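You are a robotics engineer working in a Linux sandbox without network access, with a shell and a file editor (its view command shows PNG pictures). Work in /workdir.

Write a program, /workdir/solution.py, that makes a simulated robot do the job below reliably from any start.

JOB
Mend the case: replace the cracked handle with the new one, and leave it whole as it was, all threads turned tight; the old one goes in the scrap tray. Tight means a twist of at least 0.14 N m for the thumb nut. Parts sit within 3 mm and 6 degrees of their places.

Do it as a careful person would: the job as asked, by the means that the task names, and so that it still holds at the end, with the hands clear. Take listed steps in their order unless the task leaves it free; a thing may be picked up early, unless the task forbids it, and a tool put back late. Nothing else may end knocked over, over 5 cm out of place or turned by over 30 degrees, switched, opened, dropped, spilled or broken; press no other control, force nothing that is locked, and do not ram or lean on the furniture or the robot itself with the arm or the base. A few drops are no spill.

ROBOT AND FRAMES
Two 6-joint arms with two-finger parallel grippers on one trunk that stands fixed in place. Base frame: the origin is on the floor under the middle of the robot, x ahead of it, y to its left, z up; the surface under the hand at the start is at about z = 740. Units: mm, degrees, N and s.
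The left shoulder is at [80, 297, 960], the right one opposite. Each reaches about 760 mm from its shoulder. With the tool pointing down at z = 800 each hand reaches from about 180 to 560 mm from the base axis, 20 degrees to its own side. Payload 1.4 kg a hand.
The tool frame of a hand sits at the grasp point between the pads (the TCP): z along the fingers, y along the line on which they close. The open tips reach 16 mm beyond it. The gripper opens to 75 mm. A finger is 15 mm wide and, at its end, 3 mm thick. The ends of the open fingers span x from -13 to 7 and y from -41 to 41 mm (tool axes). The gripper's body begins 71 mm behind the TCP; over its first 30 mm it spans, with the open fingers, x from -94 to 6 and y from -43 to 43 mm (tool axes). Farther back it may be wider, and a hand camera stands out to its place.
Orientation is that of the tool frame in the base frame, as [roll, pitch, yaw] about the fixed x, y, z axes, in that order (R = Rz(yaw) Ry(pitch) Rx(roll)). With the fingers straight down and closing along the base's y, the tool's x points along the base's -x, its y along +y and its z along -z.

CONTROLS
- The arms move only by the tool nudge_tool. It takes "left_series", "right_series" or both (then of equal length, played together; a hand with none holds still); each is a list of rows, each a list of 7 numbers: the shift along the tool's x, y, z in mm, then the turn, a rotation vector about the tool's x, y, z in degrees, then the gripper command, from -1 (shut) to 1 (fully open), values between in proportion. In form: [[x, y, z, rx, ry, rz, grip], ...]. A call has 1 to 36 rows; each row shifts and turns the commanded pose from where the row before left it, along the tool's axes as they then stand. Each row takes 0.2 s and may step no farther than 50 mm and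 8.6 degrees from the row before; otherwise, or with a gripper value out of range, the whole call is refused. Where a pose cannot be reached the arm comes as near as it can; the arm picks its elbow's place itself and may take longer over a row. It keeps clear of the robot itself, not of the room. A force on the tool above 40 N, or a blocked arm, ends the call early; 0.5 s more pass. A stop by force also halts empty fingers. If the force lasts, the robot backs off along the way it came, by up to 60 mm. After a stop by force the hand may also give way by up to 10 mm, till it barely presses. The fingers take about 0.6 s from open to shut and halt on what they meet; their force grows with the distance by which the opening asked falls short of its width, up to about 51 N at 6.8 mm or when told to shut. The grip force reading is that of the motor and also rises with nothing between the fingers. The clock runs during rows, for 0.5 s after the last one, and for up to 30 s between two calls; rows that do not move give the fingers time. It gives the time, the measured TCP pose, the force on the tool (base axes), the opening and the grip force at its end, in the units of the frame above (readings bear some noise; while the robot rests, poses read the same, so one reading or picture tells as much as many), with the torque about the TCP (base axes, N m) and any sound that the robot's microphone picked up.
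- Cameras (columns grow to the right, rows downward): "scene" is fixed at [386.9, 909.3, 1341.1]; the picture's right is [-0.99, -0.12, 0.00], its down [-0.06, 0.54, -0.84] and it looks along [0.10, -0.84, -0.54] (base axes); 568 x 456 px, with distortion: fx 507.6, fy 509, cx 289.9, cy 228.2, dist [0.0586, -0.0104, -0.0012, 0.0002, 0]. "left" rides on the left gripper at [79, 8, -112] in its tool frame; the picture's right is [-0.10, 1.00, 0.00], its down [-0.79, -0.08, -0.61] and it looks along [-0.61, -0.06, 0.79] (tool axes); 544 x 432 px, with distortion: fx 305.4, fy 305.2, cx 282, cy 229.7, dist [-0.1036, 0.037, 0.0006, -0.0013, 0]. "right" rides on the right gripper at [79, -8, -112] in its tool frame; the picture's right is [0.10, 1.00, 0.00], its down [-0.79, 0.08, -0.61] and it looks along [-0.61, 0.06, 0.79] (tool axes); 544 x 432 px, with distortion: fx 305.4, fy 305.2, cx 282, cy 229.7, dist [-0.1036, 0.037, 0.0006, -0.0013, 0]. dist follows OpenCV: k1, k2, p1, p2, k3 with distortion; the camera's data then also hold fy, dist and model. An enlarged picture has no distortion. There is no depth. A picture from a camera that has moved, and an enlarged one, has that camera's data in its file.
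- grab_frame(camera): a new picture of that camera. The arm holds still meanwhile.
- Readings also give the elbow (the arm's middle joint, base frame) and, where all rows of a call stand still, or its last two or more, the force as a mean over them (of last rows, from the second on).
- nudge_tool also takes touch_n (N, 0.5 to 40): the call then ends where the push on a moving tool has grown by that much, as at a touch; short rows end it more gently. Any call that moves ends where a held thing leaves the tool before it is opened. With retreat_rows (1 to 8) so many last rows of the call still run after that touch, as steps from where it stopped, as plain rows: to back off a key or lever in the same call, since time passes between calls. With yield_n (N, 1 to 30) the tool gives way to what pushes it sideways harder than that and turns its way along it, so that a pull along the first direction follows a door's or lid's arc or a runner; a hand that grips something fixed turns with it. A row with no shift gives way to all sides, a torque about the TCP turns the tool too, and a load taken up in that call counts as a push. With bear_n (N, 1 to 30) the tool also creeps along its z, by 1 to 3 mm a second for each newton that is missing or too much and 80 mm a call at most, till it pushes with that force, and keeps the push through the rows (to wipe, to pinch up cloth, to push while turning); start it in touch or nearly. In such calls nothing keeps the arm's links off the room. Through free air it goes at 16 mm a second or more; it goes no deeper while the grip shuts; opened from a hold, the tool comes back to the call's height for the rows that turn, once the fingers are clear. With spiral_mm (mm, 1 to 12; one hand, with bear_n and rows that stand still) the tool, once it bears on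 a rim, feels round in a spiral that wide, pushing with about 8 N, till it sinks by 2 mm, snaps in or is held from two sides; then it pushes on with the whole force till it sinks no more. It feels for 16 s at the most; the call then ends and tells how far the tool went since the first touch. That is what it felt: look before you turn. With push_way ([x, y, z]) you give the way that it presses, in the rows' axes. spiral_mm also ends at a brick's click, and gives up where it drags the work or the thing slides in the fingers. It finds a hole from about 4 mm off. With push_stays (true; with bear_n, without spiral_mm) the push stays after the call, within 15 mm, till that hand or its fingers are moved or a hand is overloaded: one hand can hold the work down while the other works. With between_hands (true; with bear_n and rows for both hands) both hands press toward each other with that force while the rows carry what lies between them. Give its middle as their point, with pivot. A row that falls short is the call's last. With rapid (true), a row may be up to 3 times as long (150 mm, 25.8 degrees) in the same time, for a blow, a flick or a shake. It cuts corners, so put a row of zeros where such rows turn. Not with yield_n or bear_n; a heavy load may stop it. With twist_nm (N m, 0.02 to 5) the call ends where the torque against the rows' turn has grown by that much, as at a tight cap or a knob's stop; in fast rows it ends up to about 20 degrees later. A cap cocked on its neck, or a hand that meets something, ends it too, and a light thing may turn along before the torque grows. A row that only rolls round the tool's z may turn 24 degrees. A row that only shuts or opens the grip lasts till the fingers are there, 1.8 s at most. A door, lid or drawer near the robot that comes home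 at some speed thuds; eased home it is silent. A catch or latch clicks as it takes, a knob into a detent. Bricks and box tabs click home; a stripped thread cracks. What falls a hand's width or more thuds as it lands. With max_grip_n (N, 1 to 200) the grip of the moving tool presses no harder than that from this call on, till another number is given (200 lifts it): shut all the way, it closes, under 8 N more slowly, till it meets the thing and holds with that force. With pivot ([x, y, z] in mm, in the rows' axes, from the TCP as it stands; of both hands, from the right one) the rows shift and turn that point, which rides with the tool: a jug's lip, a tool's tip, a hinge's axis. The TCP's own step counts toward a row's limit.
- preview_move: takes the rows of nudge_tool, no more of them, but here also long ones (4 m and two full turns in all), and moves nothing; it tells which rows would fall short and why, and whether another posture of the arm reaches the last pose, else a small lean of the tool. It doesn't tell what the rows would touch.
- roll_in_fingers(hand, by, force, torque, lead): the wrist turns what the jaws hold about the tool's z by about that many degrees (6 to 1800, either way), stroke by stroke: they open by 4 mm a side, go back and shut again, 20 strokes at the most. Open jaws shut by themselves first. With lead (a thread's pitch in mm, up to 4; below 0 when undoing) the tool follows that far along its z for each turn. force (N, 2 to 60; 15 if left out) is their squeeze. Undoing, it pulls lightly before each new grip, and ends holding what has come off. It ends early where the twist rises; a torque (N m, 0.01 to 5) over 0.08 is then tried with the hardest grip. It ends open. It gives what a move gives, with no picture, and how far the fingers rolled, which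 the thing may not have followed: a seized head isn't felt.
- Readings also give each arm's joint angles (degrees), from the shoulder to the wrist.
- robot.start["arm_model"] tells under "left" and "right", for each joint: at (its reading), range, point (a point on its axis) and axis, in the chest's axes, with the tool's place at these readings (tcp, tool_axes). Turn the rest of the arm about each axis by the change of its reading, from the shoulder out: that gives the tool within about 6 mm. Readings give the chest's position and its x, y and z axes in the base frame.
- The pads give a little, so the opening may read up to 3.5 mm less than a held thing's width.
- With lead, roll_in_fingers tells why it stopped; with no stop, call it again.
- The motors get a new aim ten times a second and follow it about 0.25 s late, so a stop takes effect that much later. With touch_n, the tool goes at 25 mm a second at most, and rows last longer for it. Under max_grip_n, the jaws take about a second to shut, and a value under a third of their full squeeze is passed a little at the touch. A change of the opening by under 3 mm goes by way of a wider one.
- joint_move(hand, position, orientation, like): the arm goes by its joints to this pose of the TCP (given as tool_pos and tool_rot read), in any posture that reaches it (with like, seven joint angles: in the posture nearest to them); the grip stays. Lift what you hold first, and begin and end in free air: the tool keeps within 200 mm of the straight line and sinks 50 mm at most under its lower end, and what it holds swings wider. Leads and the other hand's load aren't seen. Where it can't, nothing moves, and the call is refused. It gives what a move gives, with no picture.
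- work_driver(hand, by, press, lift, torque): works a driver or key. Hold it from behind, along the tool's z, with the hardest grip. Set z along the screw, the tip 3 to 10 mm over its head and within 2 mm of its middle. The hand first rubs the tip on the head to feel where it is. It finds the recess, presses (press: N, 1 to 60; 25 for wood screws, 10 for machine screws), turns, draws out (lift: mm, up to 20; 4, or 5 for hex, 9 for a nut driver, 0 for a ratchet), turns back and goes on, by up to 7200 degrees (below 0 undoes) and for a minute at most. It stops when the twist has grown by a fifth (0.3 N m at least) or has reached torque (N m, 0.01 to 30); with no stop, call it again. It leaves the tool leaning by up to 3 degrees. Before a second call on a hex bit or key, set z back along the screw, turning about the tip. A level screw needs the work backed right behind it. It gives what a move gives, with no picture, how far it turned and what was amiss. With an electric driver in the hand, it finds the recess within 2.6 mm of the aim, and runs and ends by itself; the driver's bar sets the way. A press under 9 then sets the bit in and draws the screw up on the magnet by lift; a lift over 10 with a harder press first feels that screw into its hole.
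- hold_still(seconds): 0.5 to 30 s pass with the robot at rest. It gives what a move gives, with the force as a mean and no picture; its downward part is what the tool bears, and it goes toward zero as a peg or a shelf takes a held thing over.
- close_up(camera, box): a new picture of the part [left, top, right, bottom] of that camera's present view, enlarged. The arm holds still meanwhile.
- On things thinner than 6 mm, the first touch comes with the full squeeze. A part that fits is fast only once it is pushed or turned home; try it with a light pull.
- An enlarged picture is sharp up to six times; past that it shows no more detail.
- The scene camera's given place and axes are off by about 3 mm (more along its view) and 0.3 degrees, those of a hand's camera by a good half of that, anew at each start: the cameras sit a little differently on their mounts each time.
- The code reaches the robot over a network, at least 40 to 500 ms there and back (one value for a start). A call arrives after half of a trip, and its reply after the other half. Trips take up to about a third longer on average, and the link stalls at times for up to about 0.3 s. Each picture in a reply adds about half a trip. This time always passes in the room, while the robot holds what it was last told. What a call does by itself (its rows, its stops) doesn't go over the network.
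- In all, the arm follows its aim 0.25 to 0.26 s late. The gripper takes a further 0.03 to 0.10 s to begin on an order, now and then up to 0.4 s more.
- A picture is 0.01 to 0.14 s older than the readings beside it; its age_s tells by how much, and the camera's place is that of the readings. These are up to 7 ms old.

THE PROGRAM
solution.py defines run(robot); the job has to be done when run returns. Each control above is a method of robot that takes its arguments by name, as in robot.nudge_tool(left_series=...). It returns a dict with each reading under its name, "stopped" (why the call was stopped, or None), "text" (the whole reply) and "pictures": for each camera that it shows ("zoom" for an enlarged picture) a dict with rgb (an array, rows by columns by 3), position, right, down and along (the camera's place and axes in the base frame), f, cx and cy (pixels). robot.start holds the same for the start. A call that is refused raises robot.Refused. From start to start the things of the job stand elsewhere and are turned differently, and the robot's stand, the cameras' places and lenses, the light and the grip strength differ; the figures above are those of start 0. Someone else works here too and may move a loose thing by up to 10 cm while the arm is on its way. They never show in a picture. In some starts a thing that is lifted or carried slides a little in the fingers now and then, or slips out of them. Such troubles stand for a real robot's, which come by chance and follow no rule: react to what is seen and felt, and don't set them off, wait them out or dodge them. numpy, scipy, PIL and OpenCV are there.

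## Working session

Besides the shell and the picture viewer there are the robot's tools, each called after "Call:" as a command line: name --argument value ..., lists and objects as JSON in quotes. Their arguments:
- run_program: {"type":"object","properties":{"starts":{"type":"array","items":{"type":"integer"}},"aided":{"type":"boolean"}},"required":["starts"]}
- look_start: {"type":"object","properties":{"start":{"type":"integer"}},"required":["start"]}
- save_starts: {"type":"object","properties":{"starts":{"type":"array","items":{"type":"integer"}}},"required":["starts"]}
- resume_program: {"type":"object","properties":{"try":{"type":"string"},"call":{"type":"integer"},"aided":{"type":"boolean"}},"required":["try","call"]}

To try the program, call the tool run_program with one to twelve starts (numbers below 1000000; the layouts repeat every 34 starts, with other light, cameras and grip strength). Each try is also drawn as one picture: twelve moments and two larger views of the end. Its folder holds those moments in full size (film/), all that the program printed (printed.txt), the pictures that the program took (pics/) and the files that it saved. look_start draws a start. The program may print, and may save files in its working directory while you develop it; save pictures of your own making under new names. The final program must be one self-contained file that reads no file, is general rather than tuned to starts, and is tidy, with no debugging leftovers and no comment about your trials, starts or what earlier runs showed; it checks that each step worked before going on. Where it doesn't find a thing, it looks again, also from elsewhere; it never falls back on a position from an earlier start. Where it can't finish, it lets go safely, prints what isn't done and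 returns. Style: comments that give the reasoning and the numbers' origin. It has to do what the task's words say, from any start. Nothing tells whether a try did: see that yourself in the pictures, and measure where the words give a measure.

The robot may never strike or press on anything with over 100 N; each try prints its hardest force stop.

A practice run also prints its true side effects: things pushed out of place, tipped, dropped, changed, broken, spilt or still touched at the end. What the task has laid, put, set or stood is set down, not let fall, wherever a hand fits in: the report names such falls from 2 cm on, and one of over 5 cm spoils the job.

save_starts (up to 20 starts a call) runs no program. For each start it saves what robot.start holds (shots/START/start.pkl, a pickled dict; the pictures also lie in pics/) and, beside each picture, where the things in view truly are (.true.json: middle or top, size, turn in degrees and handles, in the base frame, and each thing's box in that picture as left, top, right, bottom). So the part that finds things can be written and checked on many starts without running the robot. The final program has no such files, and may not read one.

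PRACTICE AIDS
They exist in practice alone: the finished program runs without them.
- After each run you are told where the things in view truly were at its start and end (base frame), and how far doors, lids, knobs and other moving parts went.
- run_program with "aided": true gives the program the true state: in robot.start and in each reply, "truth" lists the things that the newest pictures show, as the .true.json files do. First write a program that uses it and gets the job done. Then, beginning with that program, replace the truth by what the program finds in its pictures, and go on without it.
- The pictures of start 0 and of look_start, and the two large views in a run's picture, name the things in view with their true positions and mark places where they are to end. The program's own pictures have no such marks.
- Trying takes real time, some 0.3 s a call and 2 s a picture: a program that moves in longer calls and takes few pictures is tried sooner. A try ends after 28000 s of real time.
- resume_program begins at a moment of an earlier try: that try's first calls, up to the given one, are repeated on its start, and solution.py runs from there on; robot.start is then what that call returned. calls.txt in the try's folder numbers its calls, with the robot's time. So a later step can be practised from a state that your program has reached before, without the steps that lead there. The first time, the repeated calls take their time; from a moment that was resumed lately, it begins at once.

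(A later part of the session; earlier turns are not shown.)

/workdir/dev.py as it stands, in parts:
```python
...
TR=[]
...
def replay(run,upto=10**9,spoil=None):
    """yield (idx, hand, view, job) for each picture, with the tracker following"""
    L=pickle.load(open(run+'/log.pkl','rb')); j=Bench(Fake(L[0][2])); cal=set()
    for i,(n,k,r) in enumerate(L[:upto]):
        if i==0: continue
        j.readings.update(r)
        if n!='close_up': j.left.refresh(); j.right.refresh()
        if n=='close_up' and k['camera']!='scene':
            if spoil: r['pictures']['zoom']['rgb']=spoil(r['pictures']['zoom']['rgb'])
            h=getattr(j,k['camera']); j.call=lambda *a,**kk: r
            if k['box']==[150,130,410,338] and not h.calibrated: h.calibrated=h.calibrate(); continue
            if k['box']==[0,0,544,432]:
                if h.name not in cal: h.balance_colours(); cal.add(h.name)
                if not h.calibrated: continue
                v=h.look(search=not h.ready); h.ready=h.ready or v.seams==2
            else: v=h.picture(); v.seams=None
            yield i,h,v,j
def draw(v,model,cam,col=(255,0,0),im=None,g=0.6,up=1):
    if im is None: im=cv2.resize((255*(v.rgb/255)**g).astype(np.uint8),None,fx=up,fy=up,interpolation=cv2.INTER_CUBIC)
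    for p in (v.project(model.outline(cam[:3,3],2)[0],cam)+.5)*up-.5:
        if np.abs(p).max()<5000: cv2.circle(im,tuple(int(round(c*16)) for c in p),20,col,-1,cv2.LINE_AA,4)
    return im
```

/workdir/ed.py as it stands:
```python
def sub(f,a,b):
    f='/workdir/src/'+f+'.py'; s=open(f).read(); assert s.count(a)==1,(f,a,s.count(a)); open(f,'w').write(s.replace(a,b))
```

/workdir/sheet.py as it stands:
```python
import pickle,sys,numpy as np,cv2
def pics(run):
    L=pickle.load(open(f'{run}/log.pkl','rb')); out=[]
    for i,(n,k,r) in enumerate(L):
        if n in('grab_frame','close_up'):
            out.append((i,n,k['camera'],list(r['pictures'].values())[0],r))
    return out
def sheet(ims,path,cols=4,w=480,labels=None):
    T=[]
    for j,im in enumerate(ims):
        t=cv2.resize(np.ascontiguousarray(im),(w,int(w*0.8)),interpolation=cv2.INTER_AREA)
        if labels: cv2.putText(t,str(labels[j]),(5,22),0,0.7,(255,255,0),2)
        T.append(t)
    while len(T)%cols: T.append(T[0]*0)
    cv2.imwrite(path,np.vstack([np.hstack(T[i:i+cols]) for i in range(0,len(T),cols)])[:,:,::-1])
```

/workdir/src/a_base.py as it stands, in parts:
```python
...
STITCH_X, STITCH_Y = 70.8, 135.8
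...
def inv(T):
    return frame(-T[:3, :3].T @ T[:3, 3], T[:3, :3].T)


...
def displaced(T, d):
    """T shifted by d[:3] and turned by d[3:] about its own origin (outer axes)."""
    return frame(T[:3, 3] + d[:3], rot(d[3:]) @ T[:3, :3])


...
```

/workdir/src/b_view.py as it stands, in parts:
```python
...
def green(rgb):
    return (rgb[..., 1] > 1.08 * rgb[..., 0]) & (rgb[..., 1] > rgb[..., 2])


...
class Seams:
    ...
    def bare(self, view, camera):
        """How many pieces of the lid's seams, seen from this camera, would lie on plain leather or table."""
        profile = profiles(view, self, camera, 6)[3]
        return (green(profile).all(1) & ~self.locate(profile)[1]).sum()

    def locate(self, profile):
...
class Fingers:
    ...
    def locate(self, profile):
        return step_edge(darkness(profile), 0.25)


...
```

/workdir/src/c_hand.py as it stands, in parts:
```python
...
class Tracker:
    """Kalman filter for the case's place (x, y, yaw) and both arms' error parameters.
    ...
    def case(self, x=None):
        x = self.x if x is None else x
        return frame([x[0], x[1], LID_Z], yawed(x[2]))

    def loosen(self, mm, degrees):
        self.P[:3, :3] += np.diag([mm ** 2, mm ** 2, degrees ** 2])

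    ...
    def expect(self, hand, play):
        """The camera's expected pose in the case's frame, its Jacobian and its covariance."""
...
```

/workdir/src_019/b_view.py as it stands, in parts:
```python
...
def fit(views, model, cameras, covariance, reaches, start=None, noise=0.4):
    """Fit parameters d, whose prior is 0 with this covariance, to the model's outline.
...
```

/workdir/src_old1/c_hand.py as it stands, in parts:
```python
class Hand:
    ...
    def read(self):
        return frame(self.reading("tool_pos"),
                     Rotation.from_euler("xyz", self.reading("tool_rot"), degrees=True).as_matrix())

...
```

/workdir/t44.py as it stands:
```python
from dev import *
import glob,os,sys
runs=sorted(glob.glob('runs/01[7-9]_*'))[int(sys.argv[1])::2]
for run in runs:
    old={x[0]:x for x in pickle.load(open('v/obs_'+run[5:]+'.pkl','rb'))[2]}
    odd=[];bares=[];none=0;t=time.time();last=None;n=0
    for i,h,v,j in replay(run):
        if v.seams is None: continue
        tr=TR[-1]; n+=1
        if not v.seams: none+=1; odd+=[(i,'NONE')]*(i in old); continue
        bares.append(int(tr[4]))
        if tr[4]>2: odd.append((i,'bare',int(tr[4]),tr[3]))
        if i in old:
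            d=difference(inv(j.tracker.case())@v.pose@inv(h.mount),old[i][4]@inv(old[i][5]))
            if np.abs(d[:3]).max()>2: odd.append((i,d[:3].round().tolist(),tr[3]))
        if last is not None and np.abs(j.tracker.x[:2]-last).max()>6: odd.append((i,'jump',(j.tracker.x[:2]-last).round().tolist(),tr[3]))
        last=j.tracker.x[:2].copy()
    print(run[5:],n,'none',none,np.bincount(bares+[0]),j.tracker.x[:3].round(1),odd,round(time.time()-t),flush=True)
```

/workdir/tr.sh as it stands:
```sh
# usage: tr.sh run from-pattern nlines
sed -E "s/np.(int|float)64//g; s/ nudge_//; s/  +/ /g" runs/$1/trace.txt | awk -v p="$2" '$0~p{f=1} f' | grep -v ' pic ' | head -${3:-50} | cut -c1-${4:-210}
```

```bash
cd /workdir && python - <<'E'
from ed import sub
sub('c_hand','''                fits += [anew] * (anew.count >= 30)
''','''                if anew.count >= 30:
                    fits.append(anew)
''')
sub('c_hand','''count=(len(found) - bare) * sound''','''count=int(len(found) - bare) if sound else 0''')
E
(python t44.py 0 > v/o0.txt 2>&1 &  python t44.py 1 > v/o1.txt 2>&1; wait); cat v/o0.txt v/o1.txt | cut -c1-700
```

```text
017_start35 100 none 0 [79 10  3  1  4  2  1  0  1] [415.5 151.5  -0.1] [(165, 'bare', 6, [28, 28, 0, 0]), (185, 'bare', 8, [50, 50, 50, 50]), (197, 'bare', 4, [71, 71, 70, 70]), (200, 'bare', 3, [70, 70, 70, 70]), (207, 'bare', 4, [67, 67, 67, 67]), (210, 'bare', 4, [64, 64, 64, 64]), (213, 'bare', 4, [67, 67, 67, 68]), (216, 'bare', 5, [69, 69, 70, 70]), (220, 'bare', 5, [70, 70, 70, 70])] 24
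017_start41 100 none 0 [63 11  4  4  1 12  5  1] [414.8 -49.    0.2] [(12, 'bare', 5, [40, 40, 40, 40]), (16, 'bare', 5, [40, 40, 39, 39]), (19, 'bare', 5, [40, 40, 40, 40]), (23, 'bare', 6, [37, 37, 37, 37]), (27, 'bare', 5, [40, 40, 40, 40]), (31, 'bare', 5, [40, 40, 40, 40]), (35, 'bare', 6, [38, 38, 38, 38]), (39, 'bare', 6, [38, 38, 38, 38]), (45, 'bare', 5, [41, 41, 41, 41]), (49, 'bare', 5, [41, 41, 41, 41]), (57, 'bare', 6, [39, 39, 39, 39]), (145, 'bare', 5, [50, 50, 50, 50]), (170, 'bare', 7, [47, 47, 47, 47]), (182, 'bare', 3, [77, 77, 77, 77]), (194, 'bare', 3, [82, 82, 82, 82]), (197, 'bare', 5, [77, 77, 77, 78]), (200, 'bare', 3, [83, 83, 83, 83]), (203, 'bare', 4, [79, 79, 79,
018_start37 111 none 1 [51  9  6 12 24  7  1  0  1] [465.4   1.2   0.5] [(16, 'bare', 5, [45, 45, 46, 46]), (19, 'bare', 4, [46, 46, 46, 46]), (22, 'bare', 4, [46, 46, 46, 46]), (25, 'bare', 4, [46, 46, 46, 46]), (28, 'bare', 4, [46, 46, 46, 46]), (33, 'bare', 4, [46, 46, 46, 46]), (39, 'bare', 4, [46, 46, 46, 46]), (44, 'bare', 4, [46, 46, 46, 46]), (51, 'bare', 4, [46, 46, 46, 46]), (56, 'bare', 4, [46, 46, 46, 46]), (65, 'bare', 4, [46, 46, 46, 46]), (87, 'bare', 3, [101, 101]), (89, 'bare', 3, [53, 53, 53, 53]), (91, 'bare', 4, [55, 55, 55, 55]), (159, 'bare', 8, [0, 0, 46, 45]), (161, 'bare', 4, [32, 32, 0, 0]), (163, 'bare', 5, [29, 29, 0, 0]), (185, 'bare', 3, [73, 74, 72, 71]), (187,
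018_start44 120 none 0 [79 10  9 15  4  2  2] [464.7 100.4   0.2] [(4, 'bare', 4, [78]), (6, 'jump', [-1.0, 7.0], [53, 54, 54, 54]), (73, 'bare', 6, [77, 77]), (159, 'bare', 4, [58, 58, 55, 54]), (161, 'jump', [-1.0, 9.0], [34, 34, 0, 45]), (184, 'bare', 3, [46, 46, 46, 46]), (196, 'bare', 3, [84, 84, 84, 84]), (199, 'bare', 6, [77, 77, 79, 79]), (205, 'bare', 3, [77, 77, 77, 77]), (208, 'bare', 4, [79, 79, 78, 79]), (214, 'bare', 4, [77, 77, 78, 78]), (217, 'bare', 3, [78, 78, 77, 77]), (221, 'bare', 3, [75, 75, 76, 76]), (224, 'bare', 3, [75, 75, 75, 75]), (230, 'bare', 3, [84, 84, 83, 83]), (233, 'bare', 3, [83, 83, 84, 84]), (236, 'bare', 3, [78, 78, 77, 77]), (239, 'bare', 3, [78, 78, 7
018_start48 129 none 2 [100   9   7   8   1   2   1] [517.3 102.   -0. ] [(82, [14.0, 2.0, -5.0], [83, 84]), (194, 'bare', 5, [61, 53, 60, 61]), (203, 'jump', [-3.0, -6.0], [45, 46, 46, 46]), (216, 'bare', 6, [61, 61, 61, 61]), (218, 'bare', 5, [65, 65, 65, 67]), (229, 'bare', 4, [83, 82, 81, 81]), (232, 'bare', 3, [88, 88, 88, 88]), (241, 'bare', 3, [87, 87, 85, 85]), (244, 'bare', 3, [85, 85, 86, 86]), (247, 'bare', 3, [87, 87, 88, 88]), (250, 'bare', 3, [87, 87, 87, 87]), (253, 'bare', 3, [90, 90, 89, 89]), (257, 'bare', 3, [86, 86, 86, 86]), (262, 'bare', 3, [39, 39, 39, 39])] 32
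018_start58 95 none 1 [52 12  8  2 11  5  2  3] [415.5 -51.4  -0.1] [(12, 'bare', 4, [40, 40, 40, 40]), (16, 'bare', 4, [38, 38, 38, 38]), (20, 'bare', 4, [39, 39, 39, 39]), (23, 'bare', 5, [39, 39, 39, 39]), (29, 'bare', 5, [38, 38, 38, 38]), (45, 'bare', 4, [41, 41, 41, 42]), (51, 'bare', 4, [42, 42, 42, 42]), (56, 'bare', 4, [41, 41, 41, 41]), (66, 'bare', 4, [39, 39, 39, 39]), (154, 'bare', 6, [39, 39, 38, 40]), (158, 'bare', 5, [30, 30, 0, 0]), (178, 'bare', 7, [55, 55, 54, 54]), (181, 'bare', 7, [54, 54, 56, 56]), (183, 'bare', 7, [77, 77, 76, 74]), (195, 'bare', 4, [86, 86, 87, 87]), (198, 'bare', 3, [81, 81, 81, 81]), (207, 'bare', 4, [78, 78, 78, 78]), (210, 'bare', 5, [81, 81, 81, 
018_start62 61 none 0 [54  5  1  0  0  1  1] [464.3 150.9   0.3] [(6, 'jump', [-2.0, 9.0], [53, 53, 53, 53]), (145, 'bare', 6, [75, 76]), (147, 'bare', 5, [59, 59, 60, 60])] 21
018_start67 96 none 1 [66 14  5  4  3  2  2] [414.2 150.6   0.1] [(156, 'bare', 6, [52, 51]), (159, 'bare', 3, [50, 50, 50, 49]), (164, 'bare', 3, [35, 35, 0, 37]), (187, 'bare', 6, [54, 54, 54, 54]), (192, 'NONE'), (202, 'bare', 4, [74, 74, 73, 73]), (205, 'bare', 4, [68, 68, 68, 68]), (209, 'bare', 4, [70, 70, 70, 70]), (212, 'bare', 5, [72, 72, 72, 72]), (216, 'bare', 5, [72, 72, 72, 72]), (265, 'bare', 3, [23, 23, 23, 23]), (277, 'bare', 3, [21, 21, 21, 23])] 25
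019_start1000 120 none 1 [90 12  4  9  2  1  1  1] [514.8 102.5   0. ] [(72, 'bare', 3, [72, 69]), (72, [14.0, 1.0, -4.0], [72, 69]), (180, 'bare', 4, [53, 53, 53, 52]), (205, 'bare', 7, [54, 55, 53, 53]), (207, 'bare', 6, [65, 65, 65, 66]), (217, 'bare', 4, [86, 86, 86, 86]), (220, 'bare', 5, [81, 81, 82, 82]), (225, 'bare', 3, [83, 83, 83, 83]), (228, 'bare', 3, [83, 83, 83, 83]), (231, 'bare', 3, [81, 81, 81, 81]), (235, 'bare', 3, [85, 85, 85, 85]), (240, 'bare', 3, [40, 40, 40, 39]), (244, 'bare', 3, [36, 36, 36, 36]), (283, 'bare', 3, [24, 24, 24, 24]), (286, 'bare', 3, [24, 24, 23, 23])] 21
019_start116 4 none 0 [3 0 0 1 0 1] [513.8 101.7  -0.1] [(8, 'bare', 5, [72, 72, 72, 72]), (10, 'bare', 3, [76, 76, 75, 75])] 2
019_start205 102 none 0 [72 19  3  7  2] [413.2 152.    0.6] [(13, 'bare', 3, [48, 48, 48, 48]), (16, 'bare', 4, [46, 46, 46, 46]), (19, 'bare', 4, [47, 47, 47, 47]), (23, 'bare', 3, [48, 48, 48, 48]), (26, 'bare', 3, [49, 49, 49, 49]), (30, 'bare', 3, [50, 50, 50, 50]), (34, 'bare', 3, [50, 50, 50, 50]), (44, 'bare', 3, [50, 50, 50, 50]), (58, 'bare', 3, [51, 51, 51, 51])] 39
019_start71 47 none 0 [25  2  7  9  3  0  1  0  0  1] [465.   -0.4   0.3] [(8, [-1.0, 14.0, 1.0], [81]), (10, [-0.0, 11.0, -0.0], [56, 56, 56, 56]), (16, 'bare', 3, [47, 47, 47, 47]), (32, 'bare', 3, [48, 48, 48, 48]), (35, 'bare', 3, [47, 47, 47, 47]), (38, 'bare', 3, [48, 48, 47, 47]), (42, 'bare', 3, [48, 48, 48, 48]), (47, 'bare', 3, [48, 48, 48, 48]), (52, 'bare', 3, [48, 48, 47, 47]), (62, 'bare', 3, [48, 48, 47, 48]), (89, 'bare', 9, [71, 59]), (91, 'bare', 4, [55, 54, 54, 54]), (163, 'bare', 6, [49, 49, 50, 52]), (165, 'bare', 4, [33, 33, 0, 0]), (167, 'bare', 4, [33, 33, 0, 0]), (186, 'bare', 3, [54, 54, 59, 61]), (186, [1.0, 20.0, -1.0], [54, 54, 59, 61])] 10
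019_start78 103 none 0 [64 17  8  6  3  4  0  0  0  0  1  0  1] [465.  100.9   0.2] [(4, 'bare', 3, [86]), (6, 'jump', [-1.0, 7.0], [54, 54, 54, 54]), (88, 'bare', 12, [50, 52]), (88, [0.0, 0.0, 2.0], [50, 52]), (176, 'bare', 10, [37, 37, 37, 38]), (178, 'jump', [0.0, 9.0], [35, 35, 0, 44]), (187, 'jump', [-1.0, -8.0], [24, 57, 57, 57]), (200, 'bare', 4, [38, 40, 51, 49]), (214, 'bare', 4, [65, 64, 64, 64]), (217, 'bare', 3, [77, 77, 77, 77]), (225, 'bare', 5, [68, 68, 68, 69]), (228, 'bare', 4, [71, 71, 71, 71]), (231, 'bare', 5, [77, 77, 78, 78]), (235, 'bare', 5, [78, 77, 77, 77]), (241, 'bare', 3, [37, 37, 40, 40]), (245, 'bare', 3, [32, 32, 32, 32]), (263, 'bare', 3, [41, 41, 47, 47]), 
019_start96 94 none 1 [70  8  8  4  1  2  1] [465.3 150.7   0.2] [(6, 'bare', 5, [88]), (8, 'jump', [-4.0, 7.0], [49, 49, 49, 49]), (146, 'bare', 5, [71, 71]), (148, 'bare', 4, [61, 60, 61, 61]), (184, 'bare', 3, [80, 80, 80, 79]), (187, 'bare', 3, [79, 79, 79, 79]), (194, 'bare', 3, [81, 81, 81, 81]), (197, 'bare', 6, [81, 81, 80, 80]), (243, 'bare', 3, [20, 20, 0, 0])] 23
017_start37 143 none 2 [61 16 18 10 14 11  4  3  4  1] [481.8 -12.8   1.9] [(16, 'bare', 5, [45, 45, 45, 45]), (20, 'bare', 5, [45, 45, 46, 46]), (23, 'bare', 3, [47, 47, 47, 47]), (27, 'bare', 5, [44, 44, 44, 44]), (32, 'bare', 5, [43, 43, 43, 43]), (36, 'bare', 3, [47, 47, 47, 47]), (40, 'bare', 4, [46, 46, 46, 46]), (44, 'bare', 4, [46, 46, 46, 46]), (49, 'bare', 3, [47, 47, 47, 47]), (58, 'bare', 4, [45, 45, 45, 45]), (67, 'bare', 4, [45, 45, 45, 45]), (92, 'bare', 4, [52, 52, 52, 52]), (94, 'bare', 4, [55, 55, 55, 55]), (168, 'bare', 5, [55, 55, 57, 57]), (170, 'bare', 5, [31, 31, 0, 0]), (172, 'bare', 6, [30, 29, 0, 0]), (192, 'bare', 3, [75, 75, 75, 75]), (208, 'bare', 4, [80, 80, 80,
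017_start46 117 none 1 [70  6 20  7 10  3  1] [515.7  50.2   0.5] [(8, 'bare', 4, [52, 52, 52, 52]), (11, 'bare', 3, [48, 48, 48, 48]), (39, 'bare', 3, [50, 50, 50, 50]), (46, 'bare', 3, [50, 50, 50, 50]), (51, 'bare', 3, [19, 19, 0, 0]), (77, 'bare', 4, [77, 74]), (77, [-13.0, 3.0, 5.0], [77, 74]), (188, 'bare', 5, [53, 52, 52, 51]), (213, 'bare', 5, [71, 70, 71, 71]), (225, 'bare', 4, [74, 74, 74, 75]), (228, 'bare', 4, [72, 71, 70, 70]), (232, 'bare', 5, [72, 72, 71, 72]), (235, 'bare', 4, [73, 73, 73, 75]), (238, 'bare', 4, [73, 73, 73, 74]), (241, 'bare', 4, [76, 76, 76, 77]), (245, 'bare', 6, [71, 71, 73, 72]), (254, 'bare', 3, [43, 43, 46, 46]), (292, 'bare', 3, [18, 18, 0, 0]), (301,
018_start40 81 none 1 [51  3  8 10  2  3  2  0  1  1] [512.9 148.5  -0.6] [(8, 'bare', 3, [0, 0, 0, 39]), (11, 'bare', 3, [26, 34, 40, 38]), (16, 'bare', 3, [33, 33, 40, 39]), (21, 'bare', 3, [30, 30, 41, 39]), (24, 'bare', 3, [40, 40, 40, 39]), (41, 'bare', 3, [39, 39, 41, 40]), (44, 'bare', 3, [40, 40, 39, 39]), (54, 'bare', 3, [39, 39, 38, 38]), (62, 'bare', 3, [38, 38, 38, 38]), (70, 'bare', 4, [33, 33, 36, 36]), (78, 'bare', 5, [41, 40, 38, 38]), (240, [20.0, 1.0, -8.0], [79, 78]), (242, [8.0, 1.0, -3.0], [72, 72, 70, 77]), (247, 'bare', 8, [0, 0, 0, 16]), (247, 'jump', [-8.0, -3.0], [0, 0, 0, 16]), (257, 'jump', [7.0, -0.0], [30, 30, 0, 0]), (290, 'bare', 5, [0, 0, 48, 48]), (293, 'bar
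018_start46 109 none 1 [65  7 15  9  7  3  1  2] [516.1  50.    0.1] [(12, 'bare', 4, [47, 47, 47, 47]), (16, 'bare', 3, [50, 50, 50, 50]), (32, 'bare', 3, [50, 50, 50, 50]), (35, 'bare', 3, [50, 50, 50, 50]), (41, 'bare', 4, [50, 50, 50, 50]), (46, 'bare', 5, [50, 50, 50, 50]), (51, 'bare', 4, [50, 50, 50, 50]), (60, 'bare', 5, [49, 49, 49, 49]), (84, 'bare', 3, [79, 78]), (84, [-14.0, 2.0, 5.0], [79, 78]), (88, [-2.0, 4.0, 4.0], [17, 21, 22, 22]), (93, [-1.0, 4.0, 4.0], [21, 21, 21, 21]), (191, 'bare', 7, [46, 46, 48, 48]), (215, 'bare', 7, [67, 67, 68, 68]), (230, 'bare', 4, [71, 72, 72, 72]), (233, 'bare', 4, [74, 75, 75, 76]), (241, 'bare', 4, [74, 73, 73, 73]), (244, 'bare', 5, [73, 73
018_start49 101 none 1 [48  7  5  9  7 10  9  5  0  0  1] [414.9   0.1   0.2] [(10, 'jump', [-8.0, -5.0], [54, 54, 54, 54]), (15, 'bare', 6, [42, 42, 42, 42]), (18, 'bare', 5, [43, 43, 43, 43]), (21, 'bare', 4, [44, 44, 44, 44]), (24, 'bare', 6, [43, 43, 43, 43]), (27, 'bare', 7, [42, 42, 42, 42]), (31, 'bare', 7, [41, 41, 41, 41]), (37, 'bare', 6, [43, 43, 43, 43]), (42, 'bare', 6, [43, 43, 43, 43]), (46, 'bare', 6, [44, 44, 44, 44]), (50, 'bare', 6, [43, 43, 43, 43]), (53, 'bare', 3, [21, 21, 21, 21]), (55, 'bare', 3, [21, 21, 21, 21]), (58, 'bare', 6, [43, 43, 43, 43]), (82, 'bare', 5, [56, 56, 56, 56]), (149, 'bare', 6, [57, 57, 56, 0]), (151, 'bare', 3, [32, 33, 0, 0]), (153, 'bare', 4,
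018_start61 113 none 1 [67  5  6 15  8 10  0  0  1  0  0  1] [415.4  50.1   0.2] [(13, 'bare', 3, [49, 49, 49, 49]), (16, 'bare', 4, [49, 49, 49, 49]), (20, 'bare', 3, [49, 49, 49, 49]), (23, 'bare', 4, [48, 48, 48, 48]), (28, 'bare', 4, [48, 48, 48, 48]), (32, 'bare', 5, [48, 47, 47, 48]), (36, 'bare', 5, [47, 47, 47, 47]), (42, 'bare', 5, [47, 47, 47, 47]), (47, 'bare', 5, [47, 47, 47, 47]), (52, 'bare', 5, [47, 47, 47, 47]), (62, 'bare', 5, [47, 47, 47, 47]), (88, 'bare', 3, [53, 53, 53, 53]), (156, 'bare', 3, [60, 60, 55, 55]), (158, 'bare', 4, [32, 32, 0, 0]), (160, 'bare', 5, [33, 34, 0, 0]), (179, 'bare', 11, [54, 54, 52, 52]), (184, 'bare', 8, [75, 75, 75, 75]), (196, 'bare', 4, [81,
018_start63 120 none 1 [64  6  0 29  8  2  9  1  1] [465.8 -49.7  -0.2] [(4, 'bare', 8, [75]), (6, 'jump', [-6.0, -6.0], [52, 52, 52, 52]), (13, 'bare', 6, [38, 38, 38, 37]), (16, 'bare', 6, [39, 39, 39, 39]), (19, 'bare', 6, [39, 39, 39, 39]), (22, 'bare', 6, [38, 38, 38, 38]), (25, 'bare', 5, [42, 42, 42, 42]), (28, 'bare', 6, [39, 39, 39, 39]), (31, 'bare', 7, [41, 41, 41, 41]), (35, 'bare', 5, [44, 44, 44, 44]), (39, 'bare', 6, [43, 43, 43, 43]), (44, 'bare', 6, [43, 43, 43, 43]), (52, 'bare', 6, [43, 43, 43, 43]), (73, 'bare', 3, [92, 92]), (152, 'bare', 3, [41, 41, 41, 41]), (177, 'bare', 6, [55, 55, 55, 55]), (189, 'bare', 4, [73, 73, 73, 73]), (192, 'bare', 3, [74, 74, 74, 74]), (195
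018_start68 111 none 1 [88  4  8  3  5  3] [514.6 149.8   0.1] [(4, 'bare', 5, [97]), (6, 'jump', [-1.0, 14.0], [34, 53, 53, 53]), (185, 'bare', 4, [71, 72]), (212, 'NONE'), (214, 'bare', 3, [72, 72, 73, 73]), (225, 'bare', 4, [83, 83, 83, 83]), (228, 'bare', 4, [79, 79, 79, 79]), (233, 'bare', 4, [81, 81, 80, 80]), (236, 'bare', 4, [84, 84, 84, 84]), (239, 'bare', 5, [83, 83, 83, 83]), (243, 'bare', 5, [81, 81, 81, 81]), (281, 'bare', 3, [20, 20, 0, 21]), (296, 'bare', 3, [22, 22, 22, 22])] 30
019_start104 96 none 1 [50 16  5  1  3  4 12  3  2] [415.   -0.8  -0. ] [(6, 'bare', 5, [51, 51, 52, 52]), (12, 'bare', 5, [45, 45, 45, 45]), (16, 'bare', 8, [41, 41, 41, 41]), (21, 'bare', 5, [44, 44, 44, 44]), (25, 'bare', 6, [44, 44, 44, 44]), (29, 'bare', 6, [44, 44, 44, 44]), (32, 'bare', 4, [46, 46, 46, 46]), (35, 'bare', 6, [44, 44, 44, 44]), (38, 'bare', 6, [44, 44, 44, 44]), (43, 'bare', 7, [42, 42, 42, 42]), (50, 'bare', 6, [44, 44, 44, 44]), (59, 'bare', 6, [44, 44, 44, 44]), (69, 'bare', 8, [33, 35, 35, 34]), (146, 'bare', 4, [58, 58, 61, 62]), (184, 'bare', 4, [75, 75, 75, 75]), (187, 'bare', 6, [71, 71, 71, 71]), (196, 'bare', 6, [72, 72, 72, 72]), (199, 'bare', 6, [73, 73, 73,
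019_start141 98 none 1 [36  9  9 22 11  5  6] [414.9  50.2  -0.1] [(21, 'bare', 3, [49, 49, 49, 49]), (26, 'bare', 3, [49, 49, 49, 49]), (29, 'bare', 3, [49, 49, 49, 49]), (32, 'bare', 3, [49, 49, 49, 49]), (38, 'bare', 3, [49, 49, 49, 49]), (44, 'bare', 3, [49, 49, 49, 49]), (49, 'bare', 3, [49, 49, 49, 49]), (55, 'bare', 3, [49, 49, 50, 50]), (60, 'bare', 4, [20, 20, 21, 21]), (62, 'bare', 3, [21, 21, 0, 22]), (65, 'bare', 3, [49, 49, 49, 49]), (72, 'bare', 3, [22, 22, 22, 22]), (74, 'bare', 3, [24, 24, 24, 24]), (90, 'bare', 6, [77, 77]), (92, 'bare', 3, [45, 45, 45, 45]), (157, 'bare', 3, [37, 37, 38, 38]), (178, 'bare', 3, [63, 63, 65, 37]), (180, 'bare', 3, [35, 35, 0, 0]), (215, 'bare
019_start333 100 none 1 [76 14  2  5  3] [414.9  49.6   0.1] [(152, 'bare', 3, [70, 70, 69, 69]), (185, 'bare', 4, [61, 61, 61, 61]), (197, 'bare', 4, [88, 88, 88, 87]), (200, 'bare', 4, [86, 86, 86, 84]), (203, 'bare', 3, [88, 88, 88, 87]), (206, 'bare', 3, [90, 90, 90, 90]), (209, 'bare', 3, [88, 88, 88, 87]), (213, 'bare', 3, [88, 88, 89, 89])] 17
019_start74 141 none 5 [87 26 15  6  1  0  2] [513.2 149.2  -0.4] [(4, 'bare', 4, [83]), (77, 'bare', 3, [29, 29, 33, 30]), (86, 'bare', 6, [30, 30, 29, 29]), (233, 'bare', 3, [79, 76]), (233, [19.0, 1.0, -8.0], [79, 76]), (235, 'bare', 3, [55, 55, 56, 56]), (235, [6.0, 0.0, -3.0], [55, 55, 56, 56]), (240, 'bare', 6, [27, 27, 0, 0]), (276, 'bare', 3, [79, 79, 80, 80]), (300, 'bare', 3, [81, 81, 81, 81]), (304, 'bare', 3, [80, 81, 80, 80]), (407, 'jump', [-8.0, 3.0], [0, 0, 0, 21]), (415, 'jump', [7.0, -2.0], [0, 22, 22, 22]), (420, 'jump', [-10.0, 2.0], [0, 0, 0, 18]), (428, 'jump', [9.0, -2.0], [0, 0, 0, 22])] 44
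019_start83 99 none 1 [36 19  4  9  7 13  8  1  1  0  0  0  0  1] [415.2   0.2   0. ] [(12, 'bare', 6, [42, 42, 42, 42]), (15, 'bare', 5, [43, 43, 42, 42]), (18, 'bare', 6, [43, 43, 43, 43]), (21, 'bare', 6, [43, 43, 43, 43]), (24, 'bare', 5, [44, 44, 44, 44]), (27, 'bare', 6, [43, 43, 43, 42]), (30, 'bare', 6, [42, 42, 43, 45]), (33, 'bare', 6, [43, 43, 43, 43]), (36, 'bare', 5, [44, 44, 44, 44]), (39, 'bare', 5, [45, 45, 45, 45]), (41, 'bare', 3, [20, 20, 20, 20]), (43, 'bare', 3, [20, 20, 20, 20]), (46, 'bare', 6, [43, 43, 43, 43]), (49, 'bare', 3, [21, 21, 21, 21]), (71, 'bare', 5, [50, 50, 50, 51]), (148, 'bare', 4, [55, 55, 55, 54]), (150, 'bare', 3, [33, 33, 0, 0]), (152, 'bare', 4, [
019_start97 96 none 1 [64 14  8  9  1] [465.1 -49.7  -0.1] [(30, 'bare', 3, [44, 44, 44, 44]), (138, 'bare', 3, [55, 55, 56, 56]), (176, 'bare', 4, [72, 72, 73, 73]), (179, 'bare', 3, [77, 77, 77, 71]), (186, 'bare', 3, [72, 72, 72, 69]), (189, 'bare', 3, [72, 72, 72, 72]), (192, 'bare', 3, [72, 72, 73, 67]), (196, 'bare', 3, [73, 72, 73, 71]), (252, 'bare', 3, [21, 21, 21, 21]), (255, 'bare', 3, [21, 21, 21, 21])] 15
```

```bash
cd /workdir && python - <<'E'
from ed import sub
sub('b_view','''        return (green(profile).all(1) & ~self.locate(profile)[1]).sum()
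''','''        red = profile[..., 0]
        return (green(profile).all(1) & (np.ptp(red, axis=1) < 0.2 * (red.mean(1) + 20))).sum()
''')
s=open('t44.py').read()
s=s.replace("if tr[4]>2: odd.append((i,'bare',int(tr[4]),tr[3]))","if tr[4]>1: odd.append((i,'b',int(tr[4]),tr[1]))").replace("if np.abs(d[:3]).max()>2:","if np.abs(d[:3]).max()>2 and h.name=='left':").replace("j.tracker.x[:3].round(1),odd","j.tracker.x[:3].round(1),str(odd).replace('.0','').replace(', ',' ')")
open('t44.py','w').write(s)
E
(python t44.py 0 > v/o0.txt 2>&1 &  python t44.py 1 > v/o1.txt 2>&1; wait); cat v/o0.txt v/o1.txt | cut -c1-330
```

```text
017_start35 100 none 0 [101] [415.5 151.5  -0.1] [] 23
017_start41 100 none 0 [100   1] [414.8 -49.    0.2] [] 24
018_start37 111 none 0 [111   1] [465.3   0.9   0.4] [] 34
018_start44 120 none 0 [117   4] [464.7 100.4   0.2] [(6 'jump' [-1 7] [53 54 54 54]) (161 'jump' [-1 9] [34 34 0 45])] 35
018_start48 129 none 2 [128] [517.3 102.   -0. ] [(203 'jump' [-3 -6] [45 46 46 46])] 29
018_start58 95 none 1 [89  6] [415.5 -51.4  -0.1] [] 21
018_start62 61 none 0 [62] [464.3 150.9   0.3] [(6 'jump' [-2 9] [53 53 53 53])] 20
018_start67 96 none 0 [95  2] [414.2 150.6   0.1] [] 21
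019_start1000 120 none 1 [120] [514.8 102.5   0. ] [] 22
019_start116 4 none 0 [5] [513.8 101.7  -0.1] [] 2
019_start205 102 none 0 [85 10  8] [413.  148.7   0.8] [(13 'b' 2 49) (16 'b' 2 48) (19 'b' 2 49) (23 'b' 2 49) (26 'b' 2 50) (30 'b' 2 51) (34 'b' 2 51) (44 'b' 2 51)] 38
019_start71 47 none 0 [47  1] [465.   -0.4   0.3] [(8 [-1 14 1] [82]) (10 [-0 11 -0] [57 57 57 57]) (186 [1 20 -1] [57 57 62 64])] 10
019_start78 103 none 0 [102   2] [465.  100.9   0.2] [(6 'jump' [-1 7] [55 55 55 55]) (178 'jump' [0 9] [35 35 0 44]) (187 'jump' [-1 -8] [26 58 58 58])] 22
019_start96 94 none 0 [92  2  0  0  1] [465.3 150.7   0.2] [(8 'jump' [-4 7] [49 49 49 49]) (172 'b' 4 50)] 24
017_start37 143 none 2 [141   0   1] [481.8 -12.8   1.9] [(194 'b' 2 52) (226 'jump' [18 -14] [0 0 0 25 92])] 47
017_start46 117 none 1 [116   1] [515.7  50.2   0.5] [] 41
018_start40 81 none 0 [64  3  7  6  0  1  0  0  1] [515.6 148.5  -0.5] [(8 'b' 3 39) (11 'b' 2 41) (16 'b' 2 41) (21 'b' 3 41) (24 'b' 3 40) (30 'b' 2 40) (38 'b' 2 41) (41 'b' 3 39) (44 'b' 2 41) (47 'b' 2 40) (54 'b' 2 40) (62 'b' 3 38) (70 'b' 3 34) (78 'b' 5 41) (247 'b' 8 16) (247 'jump' [-8 -3] [0 0 0 16]) (257 'jump' [7 -
018_start46 109 none 1 [108   1] [516.1  50.    0.1] [] 31
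018_start49 101 none 0 [102] [415.1  -0.6  -0. ] [(10 'jump' [-8 -5] [55 55 55 55])] 36
018_start61 113 none 0 [114] [415.3  50.1   0.2] [] 35
018_start63 120 none 1 [120] [465.8 -49.7  -0.2] [(6 'jump' [-6 -6] [53 53 53 53])] 62
018_start68 111 none 0 [112] [514.6 149.8   0.1] [(6 'jump' [-1 14] [34 53 53 53])] 29
019_start104 96 none 1 [69 15  9  1  1  1] [415.1  -0.9   0. ] [(12 'b' 2 48) (25 'b' 2 48) (29 'b' 2 48) (32 'b' 2 48) (38 'b' 2 48) (50 'b' 2 48) (59 'b' 3 47) (69 'b' 5 36) (76 'b' 2 40) (210 'b' 4 46) (212 'b' 2 41) (216 'b' 2 39)] 20
019_start141 98 none 1 [88  7  2  1] [414.9  50.2  -0.1] [(334 'b' 2 37) (344 'b' 2 41) (347 'b' 3 39)] 24
019_start333 100 none 1 [99  0  1] [414.9  49.6   0.1] [(185 'b' 2 63)] 16
019_start74 141 none 3 [135   2   1   0   1] [513.3 149.   -0.6] [(77 'b' 2 30) (86 'b' 4 32) (407 'jump' [-8 3] [0 0 0 22]) (415 'jump' [7 -2] [0 24 24 24]) (420 'jump' [-10 3] [0 0 0 19]) (428 'jump' [9 -2] [0 0 0 26])] 41
019_start83 99 none 1 [99] [415.2   0.2   0. ] [(179 'jump' [-51 30] [0 0 0 0 31]) (187 'jump' [50 -29] [0 0 0 0 88])] 17
019_start97 96 none 1 [88  8] [465.1 -49.7  -0.1] [] 15
```

```bash
cd /workdir && cat > t45.py <<'E'
from dev import *
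import sys
ims=[]
for spec in sys.argv[1:]:
    run,idx=spec.split(':'); idx=[int(x) for x in idx.split(',')]
    for i,h,v,j in replay('runs/'+run,max(idx)+1):
        if i in idx:
            print(run,i,h.name,TR[-1]); im=draw(v,Tracker.SEAMS,inv(j.tracker.case())@v.pose); cv2.putText(im,f'{run} {i}',(5,420),0,.6,(255,255,0),1); ims.append(im[:430])
while len(ims)%3: ims.append(0*ims[0])
cv2.imwrite('v/a.png',np.vstack([np.hstack(ims[k:k+3]) for k in range(0,len(ims),3)])[:,:,::-1])
E
python t45.py 019_start83:179 018_start40:247,11 019_start74:407,420 019_start71:186
```

```text
019_start83 179 left ('   seams', 31, np.True_, [0, 0, 0, 0, 31], np.int64(0), array([363.8 ,  29.54,  -0.12]), array([-0.01, -0.03, -0.88,  0.15, -0.13,  0.  ]))
018_start40 11 left ('   seams', 41, np.True_, [28, 34, 41, 39], np.int64(2), array([519.45, 149.74,  -0.12]), array([-0.14, -0.06, -3.57,  0.04,  0.45, -0.04]))
018_start40 247 left ('   seams', 16, np.True_, [0, 0, 0, 16], np.int64(8), array([509.21, 144.44,  -0.46]), array([ 1.44,  0.53,  1.18,  0.42, -2.27, -0.04]))
019_start74 407 left ('   seams', 22, np.True_, [0, 0, 0, 22], np.int64(0), array([505.82, 148.26,  -1.07]), array([ 1.43, -0.63,  0.33, -0.05, -0.04, -0.14]))
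019_start74 420 left ('   seams', 19, np.True_, [0, 0, 0, 19], np.int64(0), array([503.6 , 149.1 ,  -1.15]), array([ 1.8 , -0.65,  0.4 ,  0.1 , -0.21, -0.14]))
019_start71 186 left ('   seams', 64, np.True_, [57, 57, 62, 64], np.int64(0), array([464.98,  -0.37,   0.28]), array([ 0.04, -0.02, -1.46, -0.42, -0.25,  0.03]))
```

View /workdir/v/a.png

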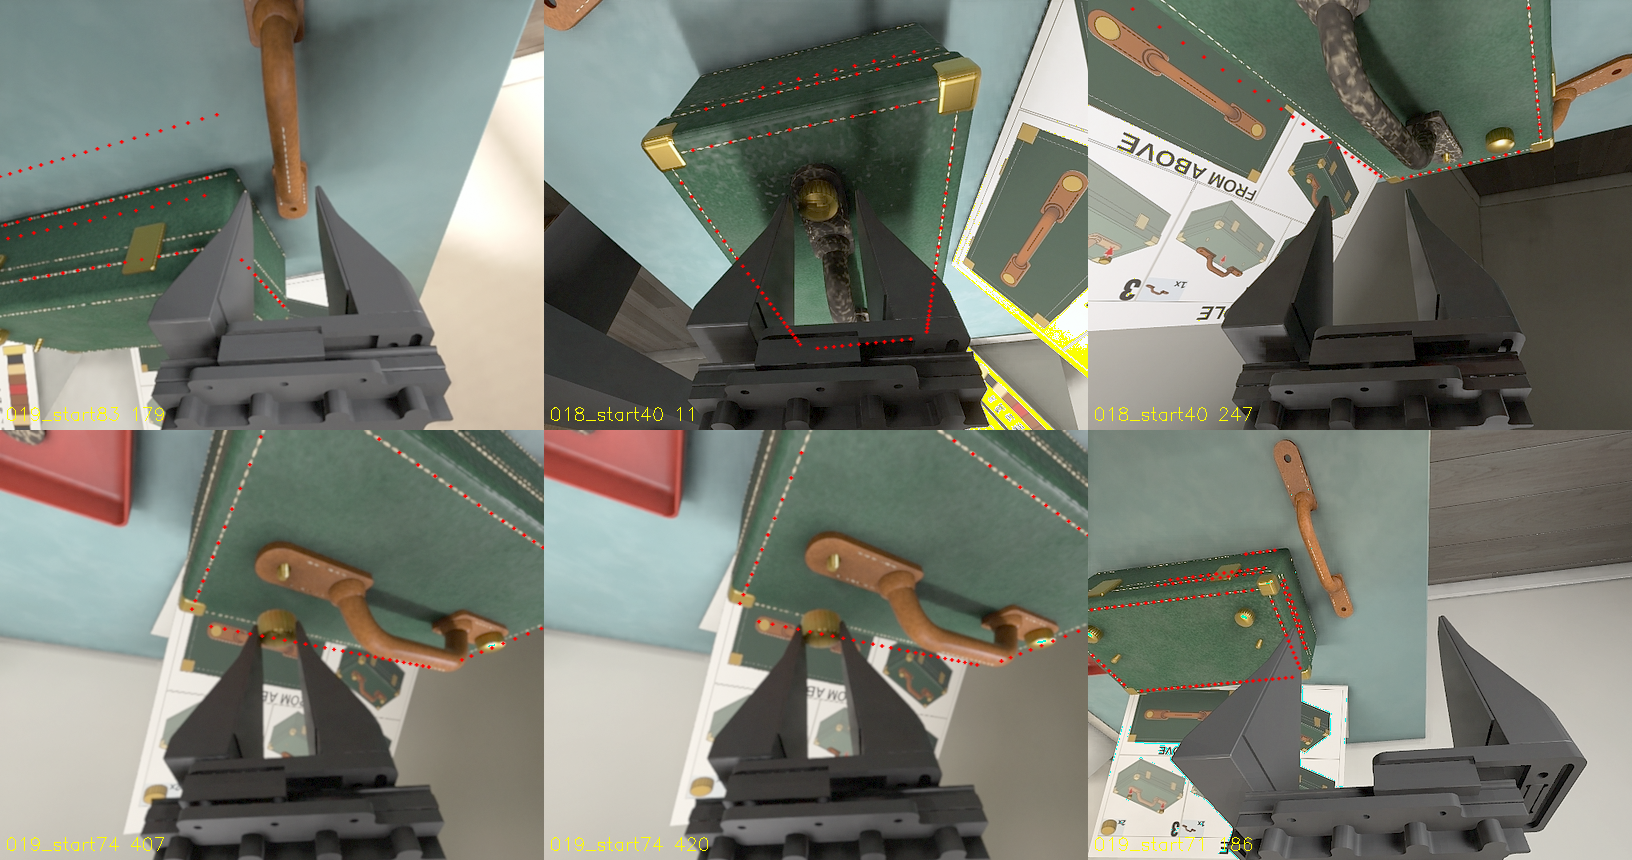

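```bash
cd /workdir && sh tr.sh 019_start74 '^#392 ' 62 190
```

```text
#392 l t 780.6 [510.7, 249.8, 882.5] [175.3, 5.3, -131.9] F [-1.7, -0.2, -1.0] M 0.0 gap 33.8 0.2 
== mark 3 call 392
>> plan right thumb nut left (30, (-77.71281205755434), 110)
#393 l t 782.4 [493.6, 252.1, 917.6] [175.5, 5.5, -131.8] F [7.6, -0.8, 1.5] M 0.05 gap 33.8 0.2 
#394 l t 785.4 [470.6, 67.4, 922.6] [179.2, 23.4, 156.0] F [6.1, -4.5, 0.2] M 0.07 gap 33.8 0.0 
 seams 28 True [14, 14, 28, 28] 0 [530.05 136.46 -1.58] [0.5 0.73 0.11 0.02 0.02 0.09]
#396 l t 787.3 [470.7, 63.3, 878.9] [179.7, 24.5, 155.8] F [0.4, -0.2, 1.9] M 0.01 gap 33.8 0.0 
 seams 35 True [35, 35, 35, 35] 0 [530.26 135.57 -1.7 ] [-0.02 0.15 0.06 -0.02 -0.01 0.04]
 nut [-42.22 -99.36 0.8 ] [ 0.02 0.27 -0.03 0.12] 48
#399 l t 789.9 [469.3, 62.3, 871.9] [179.4, 24.4, 155.4] F [1.2, 0.3, 0.6] M 0.01 gap 33.8 0.0 
#400 l t 791.5 [469.7, 60.7, 852.6] [179.4, 24.5, 155.3] F [4.8, -2.7, 0.7] M 0.0 gap 33.8 0.1 
 seams 43 True [43, 45, 46, 45] 0 [530.42 135.35 -1.7 ] [-0.14 0.17 0.4 -0. -0.04 0.03]
#402 l t 793.5 [469.6, 61.4, 851.2] [179.4, 24.3, 155.3] F [0.2, 0.4, 0.9] M 0.03 gap 33.8 0.0 
#403 l {'max_grip_n': 200} t 794.8 [469.7, 61.6, 850.7] [179.3, 24.3, 155.3] F [-2.1, 1.7, 1.0] M 0.02 gap 18.3 59.0 
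#404 l t 796.5 [467.6, 63.3, 868.7] [179.1, 23.2, 155.2] F [-0.5, -0.2, -1.6] M -0.02 gap 18.3 59.0 
#405 l t 797.9 [467.6, 62.8, 878.0] [179.1, 23.1, 155.2] F [-0.3, -0.3, -1.7] M -0.04 gap 18.3 59.3 
#406 l t 801.4 [509.4, 60.0, 881.7] [172.3, 25.4, -153.0] F [-2.0, 1.9, -0.5] M -0.03 gap 18.3 59.0 
 seams 22 True [0, 0, 0, 22] 0 [523.72 138.02 -2.21] [ 1.24 -0.57 0.28 0.04 -0.12 -0.09]
 nut [ 6.65 -99.62 25.54] [-0.68 0.92 -2.12 0.34] 28
>> nut held [ 5.31 0.08 20.46] [ 6.65 -99.62 25.54] []
#409 l t 804.6 [511.7, 55.2, 890.4] [177.2, 28.1, -150.9] F [-2.4, 1.6, -0.9] M 0.03 gap 18.3 58.8 
#410 l t 806.2 [501.9, 61.3, 869.5] [173.2, 26.2, -152.8] F [-1.7, 1.7, -1.4] M 0.03 gap 18.3 59.4 
#411 l t 807.5 [502.5, 60.2, 871.4] [173.4, 26.3, -152.7] F [5.2, -3.2, 0.9] M -0.03 gap 18.3 58.8 
>> over [ 0.28 -100.06 15.47] []
#412 l t 809.0 [502.0, 60.4, 868.9] [173.7, 26.5, -152.6] F [0.8, -1.3, 3.2] M 0.04 gap 18.3 58.8 
#413 l {'twist_nm': 0.15} t 814.5 [509.0, 62.4, 866.3] [-175.8, 27.3, 102.5] F [-3.9, 1.5, 0.8] M 0.04 gap 18.3 59.2 
#414 l t 815.6 [506.6, 63.0, 867.1] [-175.3, 27.0, 102.7] F [-2.1, 1.3, -1.0] M -0.01 gap 18.3 59.2 
 seams 24 True [0, 24, 24, 24] 0 [527.01 137.62 -1.87] [-4.08 0.71 0.17 0.25 -0.12 -0.33]
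#416 l t 817.8 [505.2, 64.2, 877.7] [-174.4, 26.5, 103.0] F [-9.2, 2.9, -2.8] M 0.05 gap 18.3 59.0 
 seams 25 True [25, 25, 24, 22] 0 [528.32 137.57 -1.77] [-2.93 0.39 -0.33 0.28 -0.37 -0.17]
>> pull 14 10.197641290984095 18.3
#418 l t 819.5 [505.0, 64.0, 881.1] [-174.3, 26.4, 103.1] F [-2.3, 0.9, -1.5] M 0.03 gap 18.3 59.3 
#419 l t 823.8 [510.4, 60.0, 882.8] [172.9, 25.4, -152.9] F [9.8, -5.5, 0.4] M -0.06 gap 18.3 58.9 
 seams 19 True [0, 0, 0, 19] 0 [521.12 139.24 -2.28] [ 1.27 -0.38 0.3 0.21 -0.29 -0.09]
 nut [ 10.46 -100.08 26.44] [-1.18 1.37 -2.48 0.28] 32
>> nut held [ 5.13 -0.04 20.95] [ 10.46 -100.08 26.44] []
#422 l t 827.3 [503.8, 60.2, 878.7] [174.6, 26.3, -152.2] F [-8.2, 6.3, -2.5] M -0.02 gap 18.3 59.4 
#423 l t 828.7 [502.4, 60.6, 876.4] [174.8, 26.4, -152.2] F [0.9, -0.4, -0.9] M -0.04 gap 18.3 59.3 
#424 l t 830.0 [499.1, 60.9, 873.0] [174.2, 26.3, -152.0] F [-0.5, 0.8, -0.4] M 0.02 gap 18.3 58.9 
>> over [ 0.39 -100.33 17.07] []
#425 l t 831.6 [498.7, 60.9, 865.9] [174.4, 26.4, -151.9] F [6.8, -4.7, 0.6] M -0.02 gap 18.3 59.6 
#426 l {'twist_nm': 0.15} t 836.5 [504.1, 61.6, 869.2] [-174.8, 27.0, 102.6] F [7.8, -2.6, 1.2] M 0.04 gap 18.3 59.1 
#427 l t 837.5 [503.6, 63.0, 869.5] [-174.4, 26.8, 102.9] F [-1.8, -0.3, -1.1] M 0.03 gap 18.3 59.4 
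 seams 24 True [0, 14, 24, 24] 0 [526.79 137.56 -1.7 ] [-3.66 1.05 0.1 0.28 0.1 -0.19]
#429 l t 839.8 [503.2, 63.2, 879.9] [-174.1, 26.6, 103.0] F [-0.4, 0.6, -0.4] M 0.02 gap 18.3 59.3 
 seams 19 False [19, 19, 0, 0] 0 [528.01 137.67 -1.61] [-2. 0.06 0.07 0.28 0.37 -0.11]
>> pull 14 10.29541829582259 18.3
#431 l t 845.6 [510.6, 61.5, 887.0] [173.7, 26.4, -152.2] F [1.1, 0.2, -0.3] M -0.05 gap 18.3 58.6 
 seams 29 True [29, 30, 31, 30] 0 [530.97 136.44 -1.69] [-0.26 0.09 0.4 -0. -0.11 0.02]
 nut [ -0.95 -95.96 31.26] [-1.04 0.85 -2.37 0.17] 42
>> nut held [ 4.99 -0.09 21.48] [ -0.95 -95.96 31.26] []
#434 l t 848.2 [514.3, 58.1, 883.3] [174.6, 26.8, -151.9] F [0.3, 0.7, 0.9] M 0.02 gap 18.3 59.6 
#435 l t 849.5 [511.3, 60.6, 872.4] [174.2, 26.6, -152.0] F [5.5, -4.9, 1.1] M 0.03 gap 18.3 58.9 
#436 l t 850.9 [515.1, 56.3, 876.3] [174.3, 26.7, -152.1] F [4.5, -3.4, 1.4] M 0.02 gap 18.3 58.6 
#437 l t 852.1 [510.2, 58.6, 869.5] [173.6, 26.4, -152.4] F [0.2, 1.1, -1.4] M -0.01 gap 18.3 58.5 
#438 l t 853.4 [512.2, 57.4, 874.9] [174.2, 26.6, -151.7] F [0.6, -0.2, 0.7] M -0.06 gap 18.3 58.9 
#439 l t 854.7 [511.1, 58.1, 872.4] [173.9, 26.5, -151.8] F [0.6, 0.8, -0.6] M -0.01 gap 18.3 59.4 
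>> over [ -1.07 -100.17 15.22] []
#440 l t 856.2 [510.9, 58.3, 869.1] [174.0, 26.6, -151.7] F [2.2, -2.1, 1.1] M 0.02 gap 18.3 59.1 
#441 l {'twist_nm': 0.15} t 862.9 [516.6, 60.4, 867.4] [-175.0, 26.3, 103.3] F [4.7, -1.9, 1.3] M 0.04 gap 18.3 59.0 
#442 l t 864.0 [517.1, 60.7, 867.2] [-174.8, 26.2, 103.4] F [-7.9, 2.4, -3.6] M 0.08 gap 18.3 58.7 
 seams 26 True [26, 26, 26, 26] 0 [530.99 136.45 -1.69] [-0.26 -0.24 -0.31 0.27 -0.33 0.08]
```

```bash
cd /workdir && cat > t46.py <<'E'
from dev import *
import sys,copy
run,idx=sys.argv[1],int(sys.argv[2])
orig=Tracker.update; ims=[]
def upd(self,hand,view,touching,search):
    if hand.bench.readings.get('_i')==idx or getattr(upd,'go',0):
        for slack,play,reaches in ((0,1,(8,4,2)),(0,1,(20,8,4,2)),(3,2.5,(20,8,4,2)),(8,5,(45,20,8,4,2))):
            P=self.P.copy(); self.loosen(slack,slack/4); prior,J,S=self.expect(hand,play); self.P=P
            d,after,found=fit([view],self.SEAMS,lambda d:[displaced(prior,d)],S,reaches); lid=found[found[:,2]==0]
            print(slack,d,np.sqrt(np.diag(S)),'chi',round(d@np.linalg.solve(S,d)),len(found),[(int(np.sum(lid[:,0]==s*STITCH_X)),int(np.sum(lid[:,1]==s*STITCH_Y))) for s in (1,-1)],self.SEAMS.bare(view,displaced(prior,d)))
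            view.rgb=np.clip(view.rgb,0,255)
            im=draw(view,self.SEAMS,prior,(0,0,255),up=1.5); ims.append(draw(view,self.SEAMS,displaced(prior,d),im=im,up=1.5)[:500])
    return orig(self,hand,view,touching,search)
Tracker.update=upd
L=pickle.load(open('runs/'+run+'/log.pkl','rb')); prev=max(i for i in range(idx) if L[i][0]=='close_up' and L[i][1]['box']==[0,0,544,432])
print({k:v for k,v in L[idx][2]['pictures']['zoom'].items() if k!='rgb'})
for i,h,v,j in replay('runs/'+run,idx+1):
    if i==prev: upd.go=1
cv2.imwrite('v/a.png',np.vstack([np.hstack(ims[:2]),np.hstack(ims[2:])])[:,:,::-1])
E
python t46.py 019_start74 407
```

```text
{'position': array([406.8,  -1.5, 949.8]), 'right': array([-0.42,  0.89,  0.15]), 'down': array([0.47, 0.07, 0.88]), 'along': array([ 0.77,  0.44, -0.45]), 'f': 283.4, 'cx': 280.3, 'cy': 231.7, 'age_s': 0.031}
0 [-0. -0. -0.  0. -0. -0.] [1.06 1.14 0.91 0.26 0.27 0.31] chi 0 0 [(0, 0), (0, 0)] 18
0 [ 0.  0.  0. -0.  0.  0.] [1.06 1.14 0.91 0.26 0.27 0.31] chi 0 0 [(0, 0), (0, 0)] 18
3 [ 0.81 -3.94 -0.2  -0.07 -0.04  0.4 ] [4.2  4.08 2.22 0.63 0.63 0.99] chi 1 9 [(0, 0), (0, 9)] 18
8 [10.44 -4.04  0.32 -0.05 -0.04  0.37] [10.51 10.    4.42  1.25  1.25  2.37] chi 1 22 [(0, 0), (12, 10)] 0
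```

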